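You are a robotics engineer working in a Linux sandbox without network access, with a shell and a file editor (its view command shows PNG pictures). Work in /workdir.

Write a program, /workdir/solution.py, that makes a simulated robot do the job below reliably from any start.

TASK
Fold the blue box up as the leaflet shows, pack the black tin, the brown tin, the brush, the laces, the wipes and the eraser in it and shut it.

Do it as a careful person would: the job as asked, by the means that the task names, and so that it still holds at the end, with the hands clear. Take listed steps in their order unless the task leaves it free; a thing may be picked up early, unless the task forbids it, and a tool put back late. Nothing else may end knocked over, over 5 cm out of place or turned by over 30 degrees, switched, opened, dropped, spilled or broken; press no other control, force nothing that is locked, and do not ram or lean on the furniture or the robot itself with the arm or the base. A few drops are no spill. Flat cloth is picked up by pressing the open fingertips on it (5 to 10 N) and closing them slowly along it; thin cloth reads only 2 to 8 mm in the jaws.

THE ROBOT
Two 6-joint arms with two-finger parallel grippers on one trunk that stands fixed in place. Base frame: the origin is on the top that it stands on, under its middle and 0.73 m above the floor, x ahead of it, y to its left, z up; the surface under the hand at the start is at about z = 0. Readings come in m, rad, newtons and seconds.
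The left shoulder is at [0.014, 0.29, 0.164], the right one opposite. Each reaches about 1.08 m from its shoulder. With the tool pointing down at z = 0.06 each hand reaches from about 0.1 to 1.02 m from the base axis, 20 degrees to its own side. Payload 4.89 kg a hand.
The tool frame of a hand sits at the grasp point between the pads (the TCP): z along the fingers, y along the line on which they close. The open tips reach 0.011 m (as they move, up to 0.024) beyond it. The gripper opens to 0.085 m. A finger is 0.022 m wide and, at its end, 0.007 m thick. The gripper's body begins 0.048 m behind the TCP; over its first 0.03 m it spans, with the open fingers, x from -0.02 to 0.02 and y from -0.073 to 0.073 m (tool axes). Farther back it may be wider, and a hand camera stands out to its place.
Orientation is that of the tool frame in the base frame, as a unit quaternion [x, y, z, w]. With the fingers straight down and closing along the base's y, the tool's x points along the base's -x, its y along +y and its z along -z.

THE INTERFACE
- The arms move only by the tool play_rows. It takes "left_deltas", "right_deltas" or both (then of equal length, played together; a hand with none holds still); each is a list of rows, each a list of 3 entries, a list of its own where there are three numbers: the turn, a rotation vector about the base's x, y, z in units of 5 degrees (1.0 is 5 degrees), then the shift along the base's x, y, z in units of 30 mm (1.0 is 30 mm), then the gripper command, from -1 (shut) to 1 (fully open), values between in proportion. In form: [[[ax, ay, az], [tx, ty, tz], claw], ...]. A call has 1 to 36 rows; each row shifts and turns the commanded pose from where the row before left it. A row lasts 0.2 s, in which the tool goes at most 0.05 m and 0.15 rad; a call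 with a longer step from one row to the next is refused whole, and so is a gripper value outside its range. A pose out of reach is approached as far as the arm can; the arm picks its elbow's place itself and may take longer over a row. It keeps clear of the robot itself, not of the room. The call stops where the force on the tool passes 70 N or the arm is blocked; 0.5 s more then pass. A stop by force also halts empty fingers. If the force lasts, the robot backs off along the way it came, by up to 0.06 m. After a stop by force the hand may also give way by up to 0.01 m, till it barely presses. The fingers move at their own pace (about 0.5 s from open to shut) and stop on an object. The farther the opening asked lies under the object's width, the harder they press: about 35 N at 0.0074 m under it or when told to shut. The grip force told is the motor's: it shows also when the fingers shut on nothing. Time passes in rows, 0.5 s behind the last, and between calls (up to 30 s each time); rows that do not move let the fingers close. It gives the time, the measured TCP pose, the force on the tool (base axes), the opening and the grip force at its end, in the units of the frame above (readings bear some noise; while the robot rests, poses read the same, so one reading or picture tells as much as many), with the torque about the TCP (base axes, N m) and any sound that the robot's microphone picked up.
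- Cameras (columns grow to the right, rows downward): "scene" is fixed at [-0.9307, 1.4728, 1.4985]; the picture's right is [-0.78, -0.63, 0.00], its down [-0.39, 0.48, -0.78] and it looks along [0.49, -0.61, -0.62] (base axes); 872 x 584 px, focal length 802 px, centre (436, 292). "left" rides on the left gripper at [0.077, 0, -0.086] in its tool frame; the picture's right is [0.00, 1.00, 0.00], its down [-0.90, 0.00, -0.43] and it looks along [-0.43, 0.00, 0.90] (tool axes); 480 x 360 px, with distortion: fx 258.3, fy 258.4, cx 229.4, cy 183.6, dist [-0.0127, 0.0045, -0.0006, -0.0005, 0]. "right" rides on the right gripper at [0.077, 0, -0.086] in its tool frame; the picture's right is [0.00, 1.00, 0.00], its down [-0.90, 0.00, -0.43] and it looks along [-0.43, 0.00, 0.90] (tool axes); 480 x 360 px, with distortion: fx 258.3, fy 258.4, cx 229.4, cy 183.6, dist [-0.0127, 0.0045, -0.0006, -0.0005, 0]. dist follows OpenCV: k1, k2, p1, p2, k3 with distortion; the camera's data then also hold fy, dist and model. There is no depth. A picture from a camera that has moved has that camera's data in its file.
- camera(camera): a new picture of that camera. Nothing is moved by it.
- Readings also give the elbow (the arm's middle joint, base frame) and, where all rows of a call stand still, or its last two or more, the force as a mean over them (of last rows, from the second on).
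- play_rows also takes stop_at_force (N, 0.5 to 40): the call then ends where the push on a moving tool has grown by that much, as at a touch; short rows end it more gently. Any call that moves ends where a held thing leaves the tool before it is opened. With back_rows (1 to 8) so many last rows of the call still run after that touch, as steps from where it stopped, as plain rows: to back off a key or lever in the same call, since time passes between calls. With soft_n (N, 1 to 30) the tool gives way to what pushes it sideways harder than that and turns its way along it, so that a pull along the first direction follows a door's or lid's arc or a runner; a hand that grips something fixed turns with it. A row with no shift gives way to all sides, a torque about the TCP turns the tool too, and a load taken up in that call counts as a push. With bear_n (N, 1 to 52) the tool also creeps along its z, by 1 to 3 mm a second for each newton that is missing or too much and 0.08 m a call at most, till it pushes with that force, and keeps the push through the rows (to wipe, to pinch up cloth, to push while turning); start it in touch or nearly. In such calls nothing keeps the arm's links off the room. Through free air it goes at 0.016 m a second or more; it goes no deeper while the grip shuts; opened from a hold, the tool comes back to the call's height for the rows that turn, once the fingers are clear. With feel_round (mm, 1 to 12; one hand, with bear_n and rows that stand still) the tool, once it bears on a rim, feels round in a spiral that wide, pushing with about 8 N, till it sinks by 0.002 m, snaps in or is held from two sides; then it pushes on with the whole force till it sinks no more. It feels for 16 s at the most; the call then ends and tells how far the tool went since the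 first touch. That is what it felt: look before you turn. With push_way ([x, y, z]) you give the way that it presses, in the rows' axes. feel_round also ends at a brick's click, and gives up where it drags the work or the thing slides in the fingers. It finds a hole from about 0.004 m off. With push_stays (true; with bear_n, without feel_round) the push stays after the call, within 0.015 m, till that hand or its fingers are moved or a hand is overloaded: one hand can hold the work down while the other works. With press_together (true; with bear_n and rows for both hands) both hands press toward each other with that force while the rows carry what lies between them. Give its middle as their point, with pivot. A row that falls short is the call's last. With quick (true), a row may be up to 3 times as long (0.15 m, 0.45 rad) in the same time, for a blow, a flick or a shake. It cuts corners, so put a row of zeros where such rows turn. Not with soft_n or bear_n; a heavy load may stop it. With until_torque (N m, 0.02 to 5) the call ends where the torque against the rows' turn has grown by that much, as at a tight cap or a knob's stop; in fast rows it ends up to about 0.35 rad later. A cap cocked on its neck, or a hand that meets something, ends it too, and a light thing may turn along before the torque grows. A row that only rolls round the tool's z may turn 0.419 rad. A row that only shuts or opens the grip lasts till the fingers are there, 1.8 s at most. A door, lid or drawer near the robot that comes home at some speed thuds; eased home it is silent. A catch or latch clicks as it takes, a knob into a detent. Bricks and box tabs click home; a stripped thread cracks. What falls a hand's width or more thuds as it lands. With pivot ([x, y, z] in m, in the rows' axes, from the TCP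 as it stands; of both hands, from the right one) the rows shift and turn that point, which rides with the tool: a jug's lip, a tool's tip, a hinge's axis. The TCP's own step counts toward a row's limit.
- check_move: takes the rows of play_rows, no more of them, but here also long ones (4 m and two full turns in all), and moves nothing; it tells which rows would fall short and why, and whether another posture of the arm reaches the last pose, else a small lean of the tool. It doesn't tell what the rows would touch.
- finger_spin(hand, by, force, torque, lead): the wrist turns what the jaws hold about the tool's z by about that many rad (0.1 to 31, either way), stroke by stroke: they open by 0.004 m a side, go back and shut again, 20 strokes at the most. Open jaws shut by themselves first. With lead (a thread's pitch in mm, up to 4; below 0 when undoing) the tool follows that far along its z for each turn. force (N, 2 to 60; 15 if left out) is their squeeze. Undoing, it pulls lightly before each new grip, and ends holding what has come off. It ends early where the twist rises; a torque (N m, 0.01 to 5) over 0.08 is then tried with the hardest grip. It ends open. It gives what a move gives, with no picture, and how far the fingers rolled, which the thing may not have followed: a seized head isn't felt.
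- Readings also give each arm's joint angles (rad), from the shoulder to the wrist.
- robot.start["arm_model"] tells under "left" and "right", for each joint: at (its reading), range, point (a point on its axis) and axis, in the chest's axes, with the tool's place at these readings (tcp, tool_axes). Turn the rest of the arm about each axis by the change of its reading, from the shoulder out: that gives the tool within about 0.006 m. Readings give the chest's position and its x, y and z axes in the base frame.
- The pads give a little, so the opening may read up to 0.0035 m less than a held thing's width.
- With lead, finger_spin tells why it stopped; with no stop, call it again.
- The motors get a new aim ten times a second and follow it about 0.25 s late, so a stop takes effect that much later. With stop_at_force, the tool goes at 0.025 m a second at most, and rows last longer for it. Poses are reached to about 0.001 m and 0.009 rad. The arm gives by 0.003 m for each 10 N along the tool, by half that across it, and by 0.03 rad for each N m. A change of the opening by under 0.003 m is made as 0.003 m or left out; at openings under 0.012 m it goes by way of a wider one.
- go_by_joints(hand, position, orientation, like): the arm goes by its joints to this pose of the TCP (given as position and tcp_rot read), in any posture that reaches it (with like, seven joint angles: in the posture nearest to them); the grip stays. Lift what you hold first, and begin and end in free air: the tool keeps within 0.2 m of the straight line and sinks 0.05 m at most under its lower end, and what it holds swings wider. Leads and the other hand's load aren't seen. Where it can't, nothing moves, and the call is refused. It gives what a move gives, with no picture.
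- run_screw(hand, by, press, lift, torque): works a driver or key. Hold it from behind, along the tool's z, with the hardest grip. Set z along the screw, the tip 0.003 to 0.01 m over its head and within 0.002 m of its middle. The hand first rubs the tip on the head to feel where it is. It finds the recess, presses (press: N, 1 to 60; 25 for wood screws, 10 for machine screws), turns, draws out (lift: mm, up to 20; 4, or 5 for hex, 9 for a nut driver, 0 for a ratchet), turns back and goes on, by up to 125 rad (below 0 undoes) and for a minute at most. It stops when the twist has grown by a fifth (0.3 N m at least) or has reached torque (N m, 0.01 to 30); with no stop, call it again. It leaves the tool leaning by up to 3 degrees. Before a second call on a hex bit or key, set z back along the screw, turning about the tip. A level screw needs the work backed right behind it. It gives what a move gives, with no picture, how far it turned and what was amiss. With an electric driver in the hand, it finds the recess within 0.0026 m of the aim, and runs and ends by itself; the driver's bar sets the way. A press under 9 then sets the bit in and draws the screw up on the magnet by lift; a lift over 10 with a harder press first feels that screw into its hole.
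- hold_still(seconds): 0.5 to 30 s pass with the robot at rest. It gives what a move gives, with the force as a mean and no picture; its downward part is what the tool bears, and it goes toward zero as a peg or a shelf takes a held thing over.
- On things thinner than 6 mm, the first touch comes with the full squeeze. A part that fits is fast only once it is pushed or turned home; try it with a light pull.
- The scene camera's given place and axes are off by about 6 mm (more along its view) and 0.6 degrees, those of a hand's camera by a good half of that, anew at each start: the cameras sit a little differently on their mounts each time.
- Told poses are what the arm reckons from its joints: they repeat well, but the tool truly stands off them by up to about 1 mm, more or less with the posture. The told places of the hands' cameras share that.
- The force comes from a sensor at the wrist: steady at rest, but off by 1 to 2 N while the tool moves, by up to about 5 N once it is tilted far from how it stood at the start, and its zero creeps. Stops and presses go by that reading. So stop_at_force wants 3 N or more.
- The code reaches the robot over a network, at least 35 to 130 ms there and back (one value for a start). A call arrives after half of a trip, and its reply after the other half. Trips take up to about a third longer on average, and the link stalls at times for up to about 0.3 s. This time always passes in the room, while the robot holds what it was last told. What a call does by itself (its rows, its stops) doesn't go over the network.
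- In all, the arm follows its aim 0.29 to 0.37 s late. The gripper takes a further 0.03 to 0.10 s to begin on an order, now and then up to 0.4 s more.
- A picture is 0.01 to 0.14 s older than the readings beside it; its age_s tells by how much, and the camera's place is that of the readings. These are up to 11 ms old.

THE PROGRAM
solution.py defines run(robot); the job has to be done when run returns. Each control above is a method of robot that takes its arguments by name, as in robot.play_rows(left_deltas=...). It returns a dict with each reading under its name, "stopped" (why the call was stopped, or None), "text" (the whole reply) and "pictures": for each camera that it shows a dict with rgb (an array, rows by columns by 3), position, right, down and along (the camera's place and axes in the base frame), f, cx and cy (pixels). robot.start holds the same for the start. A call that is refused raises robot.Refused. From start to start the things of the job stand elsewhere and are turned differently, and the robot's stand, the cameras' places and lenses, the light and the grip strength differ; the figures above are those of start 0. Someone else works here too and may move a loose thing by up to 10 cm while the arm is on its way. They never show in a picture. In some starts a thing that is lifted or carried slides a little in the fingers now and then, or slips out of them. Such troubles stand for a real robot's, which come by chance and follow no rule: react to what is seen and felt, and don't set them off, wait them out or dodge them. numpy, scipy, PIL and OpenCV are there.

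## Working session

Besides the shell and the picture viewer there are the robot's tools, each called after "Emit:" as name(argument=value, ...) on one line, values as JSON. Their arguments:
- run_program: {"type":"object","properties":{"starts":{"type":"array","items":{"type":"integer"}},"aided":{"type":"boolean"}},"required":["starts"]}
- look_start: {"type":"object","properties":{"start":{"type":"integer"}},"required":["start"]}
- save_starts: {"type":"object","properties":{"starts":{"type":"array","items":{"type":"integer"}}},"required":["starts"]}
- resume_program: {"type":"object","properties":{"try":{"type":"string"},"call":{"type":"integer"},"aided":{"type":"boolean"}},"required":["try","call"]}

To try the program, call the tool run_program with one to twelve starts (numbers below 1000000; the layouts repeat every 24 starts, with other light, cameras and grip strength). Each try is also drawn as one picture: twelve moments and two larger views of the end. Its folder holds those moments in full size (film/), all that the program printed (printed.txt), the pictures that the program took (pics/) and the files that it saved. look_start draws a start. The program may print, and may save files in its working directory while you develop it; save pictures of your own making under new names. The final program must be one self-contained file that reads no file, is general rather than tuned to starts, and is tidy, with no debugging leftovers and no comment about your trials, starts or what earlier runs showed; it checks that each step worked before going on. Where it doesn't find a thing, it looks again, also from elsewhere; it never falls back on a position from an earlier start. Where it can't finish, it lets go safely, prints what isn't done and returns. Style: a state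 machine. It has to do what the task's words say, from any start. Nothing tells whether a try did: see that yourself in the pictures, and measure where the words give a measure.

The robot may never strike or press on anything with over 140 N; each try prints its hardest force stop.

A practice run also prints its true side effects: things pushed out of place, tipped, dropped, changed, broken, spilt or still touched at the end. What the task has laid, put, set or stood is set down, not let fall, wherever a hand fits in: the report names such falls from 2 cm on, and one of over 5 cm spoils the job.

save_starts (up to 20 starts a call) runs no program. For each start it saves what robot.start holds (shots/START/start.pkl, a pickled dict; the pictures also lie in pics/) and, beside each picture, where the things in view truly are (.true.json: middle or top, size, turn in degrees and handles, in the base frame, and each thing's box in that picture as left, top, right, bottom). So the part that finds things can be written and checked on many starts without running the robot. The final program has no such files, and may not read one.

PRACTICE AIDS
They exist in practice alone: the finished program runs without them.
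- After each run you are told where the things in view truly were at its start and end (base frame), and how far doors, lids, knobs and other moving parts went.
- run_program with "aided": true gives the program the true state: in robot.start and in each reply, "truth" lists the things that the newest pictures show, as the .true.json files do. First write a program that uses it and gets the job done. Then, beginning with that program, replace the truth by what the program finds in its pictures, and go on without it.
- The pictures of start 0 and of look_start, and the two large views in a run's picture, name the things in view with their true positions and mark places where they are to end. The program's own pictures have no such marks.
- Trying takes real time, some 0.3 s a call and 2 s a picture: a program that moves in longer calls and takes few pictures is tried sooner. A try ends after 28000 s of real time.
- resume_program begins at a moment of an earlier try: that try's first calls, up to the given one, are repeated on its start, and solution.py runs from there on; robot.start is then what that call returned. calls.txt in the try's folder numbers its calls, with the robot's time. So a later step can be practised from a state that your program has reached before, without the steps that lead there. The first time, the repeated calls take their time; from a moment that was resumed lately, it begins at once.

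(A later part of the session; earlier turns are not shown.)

```bash
cd /workdir && ls -la . src dev && cat src/a_rig.py src/b_things.py
```

```text
.:
total 76
drwxr-xr-x  9 agent agent  4096 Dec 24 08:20 .
drwxr-xr-x 22 root  root   4096 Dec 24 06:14 ..
drwxr-xr-x  2 agent agent  4096 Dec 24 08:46 __pycache__
drwxr-xr-x  2 agent agent  4096 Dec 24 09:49 dev
drwxr-xr-x  2 agent agent  4096 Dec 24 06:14 pics
drwxr-xr-x 74 agent agent  4096 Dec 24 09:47 runs
drwxr-xr-x 26 agent agent  4096 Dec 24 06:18 shots
-rw-r--r--  1 agent agent 30777 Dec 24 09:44 solution.py
drwxr-xr-x  2 agent agent  4096 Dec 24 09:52 src
drwxr-xr-x  3 agent agent  4096 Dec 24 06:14 start0

dev:
total 248
drwxr-xr-x 2 agent agent 4096 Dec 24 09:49 .
drwxr-xr-x 9 agent agent 4096 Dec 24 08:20 ..
-rw-r--r-- 1 agent agent 1198 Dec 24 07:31 b_arm_old.py
-rw-r--r-- 1 agent agent  451 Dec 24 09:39 build.py
-rw-r--r-- 1 agent agent 1279 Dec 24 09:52 data.py
-rw-r--r-- 1 agent agent 2149 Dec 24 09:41 dbg.py
-rw-r--r-- 1 agent agent  794 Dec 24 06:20 e1.py
-rw-r--r-- 1 agent agent 1344 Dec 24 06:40 e10.py
-rw-r--r-- 1 agent agent 1532 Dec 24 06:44 e11.py
-rw-r--r-- 1 agent agent 1324 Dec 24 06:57 e12.py
-rw-r--r-- 1 agent agent 1810 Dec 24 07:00 e13.py
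-rw-r--r-- 1 agent agent 1946 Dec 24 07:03 e14.py
-rw-r--r-- 1 agent agent 1266 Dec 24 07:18 e15.py
-rw-r--r-- 1 agent agent 1940 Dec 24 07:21 e16.py
-rw-r--r-- 1 agent agent 3128 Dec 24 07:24 e17.py
-rw-r--r-- 1 agent agent  202 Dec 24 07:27 e18.py
-rw-r--r-- 1 agent agent  574 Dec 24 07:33 e19.py
-rw-r--r-- 1 agent agent  989 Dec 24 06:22 e2.py
-rw-r--r-- 1 agent agent 1067 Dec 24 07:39 e20.py
-rw-r--r-- 1 agent agent 1079 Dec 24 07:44 e21.py
-rw-r--r-- 1 agent agent  833 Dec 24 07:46 e22.py
-rw-r--r-- 1 agent agent  610 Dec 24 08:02 e23.py
-rw-r--r-- 1 agent agent  204 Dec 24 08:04 e24.py
-rw-r--r-- 1 agent agent 1150 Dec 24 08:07 e25.py
-rw-r--r-- 1 agent agent 1043 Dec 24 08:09 e26.py
-rw-r--r-- 1 agent agent 1170 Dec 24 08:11 e27.py
-rw-r--r-- 1 agent agent 1262 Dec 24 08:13 e28.py
-rw-r--r-- 1 agent agent  726 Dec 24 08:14 e29.py
-rw-r--r-- 1 agent agent  953 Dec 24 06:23 e3.py
-rw-r--r-- 1 agent agent 1707 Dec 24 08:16 e30.py
-rw-r--r-- 1 agent agent 1231 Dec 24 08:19 e31.py
-rw-r--r-- 1 agent agent  640 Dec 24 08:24 e32.py
-rw-r--r-- 1 agent agent 2058 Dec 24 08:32 e33.py
-rw-r--r-- 1 agent agent 2275 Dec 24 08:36 e34.py
-rw-r--r-- 1 agent agent  663 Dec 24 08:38 e35.py
-rw-r--r-- 1 agent agent 1167 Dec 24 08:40 e36.py
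-rw-r--r-- 1 agent agent 1244 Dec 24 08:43 e37.py
-rw-r--r-- 1 agent agent  927 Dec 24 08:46 e38.py
-rw-r--r-- 1 agent agent 1025 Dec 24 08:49 e39.py
-rw-r--r-- 1 agent agent  965 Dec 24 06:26 e4.py
-rw-r--r-- 1 agent agent 3143 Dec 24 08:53 e40.py
-rw-r--r-- 1 agent agent 1773 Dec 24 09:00 e41.py
-rw-r--r-- 1 agent agent 2076 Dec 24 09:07 e42.py
-rw-r--r-- 1 agent agent  695 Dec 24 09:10 e43.py
-rw-r--r-- 1 agent agent 2207 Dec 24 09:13 e44.py
-rw-r--r-- 1 agent agent 1485 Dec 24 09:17 e45.py
-rw-r--r-- 1 agent agent 1103 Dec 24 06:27 e5.py
-rw-r--r-- 1 agent agent 1339 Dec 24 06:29 e6.py
-rw-r--r-- 1 agent agent 1318 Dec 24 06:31 e7.py
-rw-r--r-- 1 agent agent 1893 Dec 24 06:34 e8.py
-rw-r--r-- 1 agent agent  788 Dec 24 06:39 e9.py
-rw-r--r-- 1 agent agent 5180 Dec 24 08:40 f1.py
-rw-r--r-- 1 agent agent 1432 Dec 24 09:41 fake.py
-rw-r--r-- 1 agent agent 2048 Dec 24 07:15 layouts.py
-rw-r--r-- 1 agent agent 3526 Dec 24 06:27 lib.py
-rw-r--r-- 1 agent agent 1851 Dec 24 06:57 lib2.py
-rw-r--r-- 1 agent agent  903 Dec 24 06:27 mont.py
-rw-r--r-- 1 agent agent 1157 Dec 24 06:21 ortho.py
-rw-r--r-- 1 agent agent 2459 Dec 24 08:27 pack.py
-rw-r--r-- 1 agent agent 1330 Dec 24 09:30 s1.py
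-rw-r--r-- 1 agent agent 1903 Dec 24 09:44 s2.py

src:
total 60
drwxr-xr-x 2 agent agent  4096 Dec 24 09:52 .
drwxr-xr-x 9 agent agent  4096 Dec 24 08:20 ..
-rw-r--r-- 1 agent agent  9294 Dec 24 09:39 a_rig.py
-rw-r--r-- 1 agent agent  5670 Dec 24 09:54 b_things.py
-rw-r--r-- 1 agent agent  8388 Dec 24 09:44 c_room.py
-rw-r--r-- 1 agent agent  1879 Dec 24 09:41 d_plans.py
-rw-r--r-- 1 agent agent 11893 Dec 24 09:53 e_sight.py
-rw-r--r-- 1 agent agent  1515 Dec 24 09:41 f_cell.py
import itertools
import math
import re
from dataclasses import dataclass, field, replace
from functools import cached_property

import cv2
import numpy as np
from scipy.spatial.transform import Rotation

UP = np.array([0.0, 0.0, 1.0])
DOWN = np.diag([-1.0, 1.0, -1.0])
OPEN = 0.085
FINGER_HALF = 0.011


class Trouble(Exception):
    """A step did not work out."""


class Bump(Trouble):
    """A hand met something."""


class Slip(Trouble):
    """A held thing left the fingers."""


def turn(degrees):
    """Rotation about the vertical."""
    c, s = arc(1.0, degrees)
    return np.array([[c, -s, 0.0], [s, c, 0.0], [0.0, 0.0, 1.0]])


def rotation(vector):
    """Rotation by a rotation vector in degrees."""
    return cv2.Rodrigues(np.radians(np.array(vector, float)))[0]


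def arc(radius, degrees):
    return radius * math.cos(math.radians(degrees)), radius * math.sin(math.radians(degrees))


def heading(degrees):
    """Level unit vector."""
    return np.array([*arc(1.0, degrees), 0.0])


def wrap(degrees, period=360.0):
    return (degrees + period / 2) % period - period / 2


def tip_length(width):
    """How far the fingertips reach beyond the TCP at an opening."""
    return float(np.interp(width, [0, 0.02, 0.03, 0.04, 0.05, 0.06, 0.07, 0.078, 0.085],
                           [0.0239, 0.0241, 0.0236, 0.0226, 0.0211, 0.019, 0.0163, 0.0137, 0.011]))


@dataclass(frozen=True)
class Pose:
    """A hand's pose, given by a point at its fingertips.

    yaw turns the hand about the vertical (0: camera toward -x), lean tips its body toward a level
    direction (a vector as long as the angle, in degrees), and offset tells where the point lies
    from the middle of the fingertips, along the tool's x and y.
    """
    point: tuple
    yaw: float = 0.0
    lean: tuple = (0.0, 0.0, 0.0)
    width: float = 0.0
    offset: tuple = (0.0, 0.0)

    @cached_property
    def axes(self):
        return rotation((-self.lean[1], self.lean[0], 0.0)) @ turn(self.yaw) @ DOWN

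    @cached_property
    def lever(self):
        return np.array([*self.offset, tip_length(self.width)])

    @cached_property
    def tcp(self):
        return np.array(self.point) - self.axes @ self.lever

    def but(self, **changes):
        return replace(self, **changes)

    def at_height(self, z):
        return self.but(point=(self.point[0], self.point[1], z))

    def shifted(self, by):
        return self.but(point=np.array(self.point) + by)

    def backed(self, distance):
        return self.shifted(-distance * self.axes[:, 2])

    def opened(self, width):
        return self.like(self.but(width=width))

    def like(self, other):
        """The same tool pose, told by the opening and the point of another."""
        return self.but(point=self.tcp + self.axes @ other.lever, width=other.width, offset=other.offset)

    def toward(self, other, part):
        def mix(a, b):
            return np.array(a, float) * (1 - part) + np.array(b, float) * part
        return other.but(point=mix(self.point, other.point), yaw=float(mix(self.yaw, other.yaw)),
                         lean=mix(self.lean, other.lean))


class Rig:
    """The two arms, in a frame mirrored so that hand A is on the +y side, where the box's lid lies."""

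    def __init__(self, robot, mirrored=False):
        self.robot = robot
        self.reply = robot.start
        self.set_sides(mirrored)

    def set_sides(self, mirrored):
        self.mirror = np.diag([1.0, -1.0 if mirrored else 1.0, 1.0])
        self.side = dict(zip("AB", ("right", "left") if mirrored else ("left", "right")))
        self.aim = {}
        for hand in "AB":
            self.aim[hand] = Pose((0, 0, 0), width=min(OPEN, self.opening(hand)))
            self.sync(hand)

    def read(self, hand, name):
        return np.array(self.reply[f"{self.side[hand]}_{name}"], float)

    def opening(self, hand):
        return float(self.read(hand, "grip_width"))

    def force(self, hand):
        return self.mirror @ self.read(hand, "contact_force")

    def measured(self, hand):
        """Where a hand is, told like the pose that it was last sent to."""
        axes = self.mirror @ Rotation.from_quat(self.read(hand, "tcp_rot")).as_matrix() @ self.mirror
        back = -axes[:, 2]
        level = math.hypot(back[0], back[1])
        lean = np.array([back[0], back[1], 0.0]) * math.degrees(math.atan2(level, back[2])) / max(level, 1e-9)
        flat = Pose((0, 0, 0), 0.0, lean).axes.T @ axes
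        joints = self.read(hand, "joint angles")
        rough = math.degrees(joints[0] - joints[6]) * (1 if hand == "B" else -1)
        yaw = rough + wrap(-math.degrees(math.atan2(flat[1, 0], flat[0, 0])) - rough)
        aim = self.aim[hand]
        point = self.mirror @ self.read(hand, "position") + axes @ aim.lever
        return aim.but(point=point, yaw=yaw, lean=lean)

    def sync(self, *hands):
        """Let the next move start from where the hands are."""
        for hand in hands:
            self.aim[hand] = self.measured(hand)

    def steps(self, ways, step, swing):
        """Cut the hands' ways (lists of poses, played together) into steps of one row each."""
        now = {hand: self.aim[hand] for hand in ways}
        steps = []
        for leg in range(max(len(way) for way in ways.values())):
            goals = {hand: way[min(leg, len(way) - 1)] for hand, way in ways.items()}
            now = {hand: now[hand].like(goals[hand]) for hand in ways}
            count = 1
            for hand, goal in goals.items():
                angle = abs(goal.yaw - now[hand].yaw) + np.linalg.norm(np.subtract(goal.lean, now[hand].lean))
                shift = np.linalg.norm(np.subtract(goal.point, now[hand].point))
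                count = max(count, math.ceil(angle / swing), math.ceil(shift / step))
            steps += [{hand: now[hand].toward(goals[hand], (i + 1) / count) for hand in ways} for i in range(count)]
            now = goals
        return steps

    def rows(self, steps):
        rows = {}
        for hand in steps[0]:
            poses = [self.aim[hand]] + [step[hand] for step in steps]
            rows[f"{self.side[hand]}_deltas"] = [
                [(Rotation.from_matrix(self.mirror @ b.axes @ a.axes.T @ self.mirror).as_rotvec(True) / 5).tolist(),
                 (self.mirror @ (b.tcp - a.tcp) / 0.03).tolist(), min(1.0, 2 * b.width / OPEN - 1)]
                for a, b in zip(poses, poses[1:])]
        return rows

    def go(self, step=0.04, swing=8.0, rest=0, guard=None, carrying=False, **ways):
        """Move the hands through poses.

        step (m) and swing (degrees) are the most for one row, rest is a number of still rows at the
        end, and guard a force at which the move ends with a Bump.
        """
        ways = {hand: [way] if isinstance(way, Pose) else list(way) for hand, way in ways.items()}
        steps = self.steps(ways, step, swing)
        steps += steps[-1:] * rest
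        options = {"stop_at_force": guard} if guard else {}
        while steps:
            part, steps = steps[:36], steps[36:]
            self.reply = self.robot.play_rows(**self.rows(part), **options)
            self.aim.update(part[-1])
            stopped = self.reply["stopped"]
            if not stopped and "out of reach" in self.reply["text"]:
                stopped = "a pose was out of reach"
            if stopped:
                self.sync("A", "B")
                row = re.search(r"row (\d+)", stopped)
                if "left the tool" not in stopped:
                    raise (Bump if "force" in stopped else Trouble)(stopped)
                if carrying or not row:
                    raise Slip(stopped)
                steps = part[int(row.group(1)) - 1:] + steps
                steps = self.steps({hand: [pose] for hand, pose in steps[0].items()}, step, swing) + steps[1:]

    def allows(self, hand, way):
        """Whether the robot finds every pose along a way in reach."""
        steps = self.steps({hand: way}, 0.08, 30.0)
        steps = steps[::-math.ceil(len(steps) / 36)][::-1]
        try:
            return "fall short" not in self.robot.check_move(**self.rows(steps))["text"]
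        except self.robot.Refused:
            return False

    def grip(self, hand, width, rest=2, **options):
        """Open or shut a hand where it is."""
        self.go(**{hand: self.aim[hand].opened(width)}, rest=rest, **options)

    def wait(self, seconds):
        self.reply = self.robot.hold_still(seconds=seconds)


@dataclass(frozen=True)
class Place:
    """A frame on the table."""
    x: float
    y: float
    yaw: float

    def at(self, x, y, z=0.0):
        return np.array([self.x, self.y, 0.0]) + turn(self.yaw) @ (x, y, z)

    def local(self, points):
        return (np.array(points) - (self.x, self.y, 0.0)) @ turn(self.yaw)

    def way(self, degrees):
        return heading(self.yaw + degrees)

    def toward(self, other, part):
        return Place(self.x + part * (other.x - self.x), self.y + part * (other.y - self.y),
                     self.yaw + part * (other.yaw - self.yaw))

    def apart(self, other, lever=0.15):
        """How far two frames differ, a turn counted at the end of a lever."""
        return math.hypot(self.x - other.x, self.y - other.y) + lever * math.radians(abs(self.yaw - other.yaw))


# ---------------------------------------------------------------------------------------------
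# The things. The box's frame lies in the middle of its floor, with y toward the lid.

CARD = 0.003
FLOOR_X, FLOOR_Y = 0.1065, 0.0865
WALL = 0.0535
LID = 0.163


@dataclass(frozen=True)
class Panel:
    """A panel of the flat blank: it turns up about a hinge line, from which it lies toward out."""
    parent: str
    hinge: tuple
    out: float
    outline: tuple


def blank():
    def both(half):
        return tuple(half) + tuple((-x, y) for x, y in half[::-1])

    panels = {
        "floor": Panel("", (0, 0), 0, both([(0.1065, -0.0865), (0.1065, 0.0865)])),
        "front wall": Panel("floor", (0, -0.0865), -90, both([(0.1065, -0.1395), (0.1065, -0.0865)])),
        "wall top": Panel("front wall", (0, -0.1395), -90, both([(0.1032, -0.1465), (0.1032, -0.1395)])),
        "inner wall": Panel("wall top", (0, -0.1465), -90, both([
            (0.043, -0.1972), (0.045, -0.2002), (0.074, -0.2002), (0.076, -0.1972), (0.101, -0.1972),
            (0.1032, -0.1465)])),
        "back wall": Panel("floor", (0, 0.0865), 90, both([(0.1065, 0.0865), (0.1065, 0.14)])),
        "lid": Panel("back wall", (0, 0.14), 90, both([(0.1016, 0.14), (0.1016, 0.303)])),
        "flap": Panel("lid", (0, 0.303), 90, both([(0.0973, 0.303), (0.0858, 0.348)])),
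    }
    side = [(0.1065, -0.0835), (0.1595, -0.0835), (0.1595, 0.0835), (0.1065, 0.0835)]
    ear = [(0.11, 0.0835), (0.1576, 0.0835), (0.1576, 0.124), (0.1473, 0.1429), (0.11, 0.1429)]
    wing = [(0.1016, 0.1456), (0.1186, 0.1531), (0.1328, 0.1682), (0.143, 0.186), (0.1466, 0.201),
            (0.1466, 0.2793), (0.1016, 0.2968)]
    for name, sx, out in (("far", 1, 0), ("near", -1, 180)):
        panels[f"{name} side"] = Panel("floor", (sx * 0.1065, 0), out, tuple((sx * x, y) for x, y in side))
        panels[f"{name} wing"] = Panel("lid", (sx * 0.1016, 0.235), out, tuple((sx * x, y) for x, y in wing))
        for end, sy in (("front", -1), ("back", 1)):
            panels[f"{name} {end} ear"] = Panel(f"{name} side", (sx * 0.134, sy * 0.0835), sy * 90,
                                                tuple((sx * x, sy * y) for x, y in ear))
    return panels


PANELS = blank()


@dataclass(frozen=True)
class Carton:
    """The box: where its floor lies, and how far each panel is turned up (degrees)."""
    place: Place
    angles: dict = field(default_factory=dict)

    def angle(self, name):
        return self.angles.get(name, 0.0)

    def bent(self, angles):
        return Carton(self.place, {**self.angles, **angles})

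    def moved(self, place):
        return Carton(place, self.angles)

    @cached_property
    def frames(self):
        """For each panel the rotation and the shift that take its flat coordinates into the room."""
        frames = {"floor": (turn(self.place.yaw), self.place.at(0, 0))}
        for name, panel in PANELS.items():
            if panel.parent:
                axes, origin = frames[panel.parent]
                bend = rotation(heading(panel.out - 90) * self.angle(name))
                hinge = np.array([*panel.hinge, CARD / 2])
                frames[name] = axes @ bend, origin + axes @ (hinge - bend @ hinge)
        return frames

    def corners(self, name, z=CARD / 2):
        axes, origin = self.frames[name]
        return np.array([(*xy, z) for xy in PANELS[name].outline]) @ axes.T + origin

    def rim(self):
        """Points along the edges of all panels."""
        points = []
        for name in PANELS:
            corners = self.corners(name)
            for a, b in zip(corners, np.roll(corners, 1, axis=0)):
                points.append(np.linspace(a, b, math.ceil(np.linalg.norm(b - a) / 0.02), endpoint=False))
        return np.concatenate(points)

    def distance(self, points):
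        """How far points are from the nearest panel."""
        gaps = []
        for name, (axes, origin) in self.frames.items():
            low, high = np.min(PANELS[name].outline, axis=0), np.max(PANELS[name].outline, axis=0)
            gaps.append(block_distance((points - origin) @ axes, (*low, 0.0), (*high, CARD)))
        return np.min(gaps, axis=0)


@dataclass(frozen=True)
class Kind:
    """A thing to pack: its size, its colour, its place in the box and whether it is taken by its ends."""
    length: float
    width: float
    height: float
    colour: str
    slot: tuple
    by_ends: bool = False

    @property
    def round(self):
        return self.length == self.width


KINDS = {
    "first tin": Kind(0.052, 0.052, 0.021, "tin", (0.009, 0.012)),
    "eraser": Kind(0.052, 0.030, 0.018, "white", (0.013, 0.059), by_ends=True),
    "second tin": Kind(0.052, 0.052, 0.021, "tin", (0.065, 0.026)),
    "laces": Kind(0.075, 0.030, 0.018, "red", (0.048, -0.036)),
    "wipes": Kind(0.066, 0.044, 0.020, "green", (-0.057, 0.033)),
    "brush": Kind(0.092, 0.032, 0.023, "wood", (-0.045, -0.035)),
}


def block_distance(points, low, high):
    beyond = np.maximum(np.array(low) - points, points - np.array(high))
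    return np.linalg.norm(np.maximum(beyond, 0), axis=1) + np.minimum(beyond.max(axis=1), 0)


def post_distance(points, x, y, radius, top):
    beyond = np.stack([np.hypot(points[:, 0] - x, points[:, 1] - y) - radius, points[:, 2] - top], axis=1)
    return np.linalg.norm(np.maximum(beyond, 0), axis=1) + np.minimum(beyond.max(axis=1), 0)


def item_distance(points, kind, place):
    if kind.round:
        return post_distance(points, place.x, place.y, kind.width / 2, kind.height)
    half = np.array([kind.length / 2, kind.width / 2, kind.height])
    return block_distance(place.local(points), -half, half)
```

```bash
cd /workdir && cat src/c_room.py src/d_plans.py src/f_cell.py
```

```text
# ---------------------------------------------------------------------------------------------
# Room to move. Hands and arms are covered with balls (rows of x, y, z, radius).

ARM_BASE = np.array([0.06, -0.42, 0.164])
LEAFLET_HALF, LEAFLET_DEPTH, LEAFLET_TOP, LEAFLET_LEAN = 0.21, 0.193, 0.265, 30.0
HOME = {"A": Pose((0.27, 0.31, 0.24), -90.0), "B": Pose((0.28, -0.29, 0.2), 90.0)}


def other(hand):
    return "B" if hand == "A" else "A"


def hand_balls(pose):
    """The balls of a hand; the first four are its fingertips."""
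    half = pose.width / 2
    balls = [(x, s * (half + 0.005), 0.005, 0.005) for x in (-0.007, 0.007) for s in (-1, 1)]
    for s in (-1, 1):
        balls += [(x, s * (half + 0.0065), h, 0.007) for x in (-0.005, 0.005) for h in (0.014, 0.028)]
        balls += [(0, s * (0.9 * half + 0.016), 0.054, 0.016), (0, s * (0.25 * half + 0.042), 0.088, 0.021),
                  (0.08, s * 0.018, 0.122, 0.023)]
    balls += [(-0.04, 0, 0.12, 0.02), (0, 0, 0.11, 0.04), (0, 0, 0.16, 0.044), (0, 0, 0.21, 0.048)]
    balls = np.array(balls)
    local = balls[:, :3] * (1, 1, -1) + (0, 0, pose.lever[2])
    return np.c_[pose.tcp + local @ pose.axes.T, balls[:, 3]]


def arm_swing(wrist):
    """The first joint's angle for a wrist point, told from arm B's base."""
    return math.degrees(math.atan2(wrist[1], wrist[0]) - math.asin(0.134 / max(math.hypot(*wrist[:2]), 0.135)))


def unwound(hand, pose):
    """The same pose, with the yaw that keeps the last joint nearest the middle of its range."""
    side = -1.0 if hand == "A" else 1.0
    swing = side * arm_swing((pose.tcp - 0.242 * pose.axes[:, 2]) * (1, side, 1) - ARM_BASE)
    return pose.but(yaw=swing + wrap(pose.yaw - swing))


def arm_balls(hand, pose):
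    """The balls of an arm (the first eight are its upper arm), and how well it reaches the pose (m)."""
    flip = np.array([1.0, -1.0 if hand == "A" else 1.0, 1.0])
    axes = pose.axes * flip[:, None] * flip
    wrist = pose.tcp * flip - 0.242 * axes[:, 2] - ARM_BASE
    radius = math.hypot(wrist[0], wrist[1])
    swing = arm_swing(wrist)
    ahead, across = heading(swing), heading(swing + 90)
    link = (axes[:, 2] @ ahead) * UP - axes[2, 2] * ahead
    knuckle = wrist - 0.0997 * link / np.linalg.norm(link)
    out, high = knuckle @ ahead, knuckle[2]
    span = math.hypot(out, high)
    raised = math.atan2(out, high) - math.acos(min(1.0, (0.425 ** 2 + span ** 2 - 0.392 ** 2) / (0.85 * span)))
    elbow = 0.425 * (math.sin(raised) * ahead + math.cos(raised) * UP)
    parts = np.linspace(0, 1, 8)[:, None]
    points = np.concatenate([0.138 * across + parts * elbow,
                             (elbow + 0.007 * across) * (1 - parts) + (knuckle - 0.127 * across) * parts,
                             [knuckle - 0.06 * across, knuckle, (knuckle + wrist) / 2, wrist]])
    radii = [0.06] + [0.052] * 6 + [0.06, 0.058] + [0.043] * 6 + [0.05] * 5
    roll = abs(pose.yaw * flip[1] - swing)
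    reach = min(span - 0.15, 0.79 - span, radius - 0.19, ARM_BASE[0] + points[7, 0] + 0.26, (178 - roll) / 400)
    return np.c_[(ARM_BASE + points) * flip, radii], reach


def ball_gap(a, b):
    return float((np.linalg.norm(a[:, None, :3] - b[None, :, :3], axis=2) - a[:, None, 3] - b[None, :, 3]).min())


def robot_distance(points):
    """How far points are from the camera mast and from the arms' bases."""
    return np.min([post_distance(points, 0, 0, 0.05, 0.045), post_distance(points, 0, 0, 0.018, 2.0),
                   block_distance(points, (-0.13, -0.027, 0.09), (0.07, 0.027, 0.112)),
                   post_distance(points, ARM_BASE[0], ARM_BASE[1], 0.075, 0.23),
                   post_distance(points, ARM_BASE[0], -ARM_BASE[1], 0.075, 0.23)], axis=0)


@dataclass(frozen=True)
class Room:
    """What stands on the table, and what hand B carries.

    The leaflet's frame lies on its foot line, with x pointing behind it. load is the carried item's
    kind and its turn against the hand.
    """
    leaflet: Place = None
    carton: Carton = None
    items: dict = field(default_factory=dict)
    load: tuple = None

    def but(self, **changes):
        return replace(self, **changes)

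    def without(self, name):
        return self.but(items={key: place for key, place in self.items.items() if key != name})

    def distance(self, points):
        """How far points are from the leaflet, the items and the box."""
        gaps = [np.full(len(points), 1.0)]
        if self.leaflet:
            u, v, z = self.leaflet.local(points).T
            face = arc(1.0, LEAFLET_LEAN)[1] * z - arc(1.0, LEAFLET_LEAN)[0] * u
            beside = np.abs(v) - LEAFLET_HALF
            front = np.max([face, -u, z - LEAFLET_TOP, u - LEAFLET_DEPTH], axis=0)
            gaps.append(np.where((front > 0) & (beside > 0), np.hypot(front, beside), np.maximum(front, beside)))
        gaps += [item_distance(points, KINDS[name], place) for name, place in self.items.items()]
        if self.carton:
            gaps.append(self.carton.distance(points))
        return np.min(gaps, axis=0)

    def load_balls(self, pose):
        kind, twist = self.load
        frame = Place(pose.point[0], pose.point[1], pose.yaw + twist)
        x, y = kind.length / 2 - 0.011, kind.width / 2 - 0.011
        return np.array([(*frame.at(i * x, j * y, pose.point[2]), 0.012) for i in (-1, 0, 1) for j in (-1, 1)])

    def gap(self, beside=None, **poses):
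        """The least clearance or reach to spare (m) of hands at poses, with another hand beside them."""
        gaps, bodies = [], []
        for hand, pose in {**poses, **(beside or {})}.items():
            fingers = hand_balls(pose)
            arm, reach = arm_balls(hand, pose)
            bodies.append(np.concatenate([fingers, arm]))
            if hand in poses:
                load = [self.load_balls(pose)] if self.load and hand == "B" else []
                balls = np.concatenate([fingers, arm[3:], *load])
                upper = fingers[fingers[:, 3] > 0.01]
                near = np.minimum(robot_distance(balls[:, :3]), self.distance(balls[:, :3])) - balls[:, 3]
                gaps += [reach, near.min(), (upper[:, 2] - upper[:, 3]).min(), ball_gap(fingers, arm[:8])]
        if len(bodies) == 2:
            gaps.append(ball_gap(*bodies) - 0.008)
        return float(min(gaps))

    def least_gap(self, moments, floor=-1.0, beside=None):
        """The least gap over moments (each a dict of poses); it gives up below floor."""
        least = 1.0
        for poses in moments:
            least = min(least, self.gap(beside, **poses))
            if least < floor:
                break
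        return least

    def carton_gap(self, carton):
        """Clearance of the box at a place. Card that lies flat passes under the robot's feet."""
        rim = carton.rim()
        gaps = np.r_[self.but(carton=None).distance(rim), robot_distance(rim[rim[:, 2] > 0.012])]
        return float(gaps.min())


def best_of(choices, gap_of, enough):
    """The first choice with enough clearance, or else the one with the most; gives (choice, gap)."""
    best, most = None, -1.0
    for choice in choices:
        gap = gap_of(choice, most)
        if gap > most:
            best, most = choice, gap
        if most >= enough:
            break
    return best, most


def routes(hand, start, goal):
    """Ways from one pose to another: up, across (straight or through open room) and down."""
    low = max(start.point[2], goal.point[2])
    for z in [low] + [z for z in (0.1, 0.15, 0.22, 0.3, 0.36) if z > low + 0.01]:
        a, b = start.at_height(z), goal.at_height(z)
        yield [a, b, goal]
        yield [a, b.but(yaw=a.yaw, lean=a.lean), b, goal]
        yield [a, a.but(yaw=b.yaw, lean=b.lean), b, goal]
        for x, y in ((0.22, 0.12), (0.27, 0.24), (0.33, 0.33)):
            via = a.but(point=(x, y if hand == "A" else -y, z), lean=(0.0, 0.0, 0.0))
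            yield [a, via, via.but(yaw=b.yaw), b, goal]


def sighting(hand, target, yaw, height, tilt=10.0, width=0.0):
    """A pose that holds the hand's camera at a height, with a target in the middle of its free view."""
    pose = Pose((0, 0, 0), yaw, heading(yaw) * tilt, width)
    eye = np.array([target[0], target[1], height]) - heading(yaw) * height * math.tan(math.radians(11 - tilt))
    return unwound(hand, pose.but(point=eye - pose.axes @ (np.array([0.077, 0.0, -0.086]) - pose.lever)))


# ---------------------------------------------------------------------------------------------
# The hands' poses for each piece of work, and the choice among their variants.

@dataclass(frozen=True)
class Grasp:
    """A way for hand B to hold an item: turned against it, and leaning about the closing axis."""
    kind: Kind
    twist: float
    lean: float = 0.0
    play: float = 0.024

    @property
    def span(self):
        return self.kind.width if self.kind.round or self.twist % 180 == 0 else self.kind.length

    @property
    def packs(self):
        """Whether an item held so can be set into its place in the box."""
        return self.lean == 0 and (self.kind.round or (self.twist % 180 != 0) == self.kind.by_ends)

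    def pose(self, place):
        """The open hand round the item."""
        ahead, aside = arc(1.0, self.lean)
        z = max(self.kind.height - 0.004 - 0.008 * ahead, 0.003 + FINGER_HALF * abs(aside))
        way = place.way(self.twist)
        return unwound("B", Pose(place.at(0, 0, z) - 0.008 * aside * way, place.yaw + self.twist, way * self.lean,
                                 min(OPEN, self.span + self.play)))

    def gap(self, room, place, floor=-1.0):
        pose = self.pose(place)
        poses = [pose, pose.backed(0.035), pose.backed(HOVER), pose.shifted(UP * 0.045)]
        return room.least_gap([{"B": p} for p in poses], floor)


HOVER = 0.075


def grasps(kind):
    """All ways to hold an item, the plainest first."""
    if kind.round:
        twists = range(0, 360, 30)
    else:
        twists = (0, 180, 90, 270) if kind.length < 0.07 else (0, 180)
    leans = [0] + [sign * lean for lean in (12, 24, 34, 42, 50, 56) for sign in (1, -1)]
    found = [Grasp(kind, twist, lean, play) for lean in leans for play in (0.024, 0.014) for twist in twists]
    return sorted(found, key=lambda grasp: not grasp.packs)


# ---------------------------------------------------------------------------------------------
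# Moving about.

class Cell:
    """The robot among the things on the table."""

    def __init__(self, robot):
        self.rig = Rig(robot)
        self.room = Room()

    def travel(self, hand, goal, make_way=True):
        """Take a hand through free air to a pose."""
        rig, room, rest = self.rig, self.room, other(hand)
        start = rig.aim[hand].like(goal)
        still = {rest: rig.aim[rest]}

        def gap_of(way, floor):
            steps = rig.steps({hand: way}, 0.025, 12.0)
            return room.least_gap(steps[::3] + steps[1::3] + steps[2::3], floor, still)

        enough = min(0.012, room.gap(still, **{hand: start}), room.gap(**{hand: goal})) - 0.002
        ways = list(routes(hand, start, goal))
        for _ in range(4):
            way, gap = best_of(ways, gap_of, enough)
            if gap < min(enough - 0.004, 0.003):
                break
            if rig.allows(hand, way):
                rig.go(**{hand: way}, rest=1, carrying=bool(room.load) and hand == "B")
                return rig.sync(hand)
            ways = [w for w in ways if w is not way]
        if not make_way:
            raise Trouble(f"no free way for the {rig.side[hand]} hand")
        self.go_home(rest, make_way=False)
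        self.travel(hand, goal, make_way=False)

    def go_home(self, hand, make_way=True):
        self.travel(hand, HOME[hand].but(width=self.rig.aim[hand].width), make_way)
```

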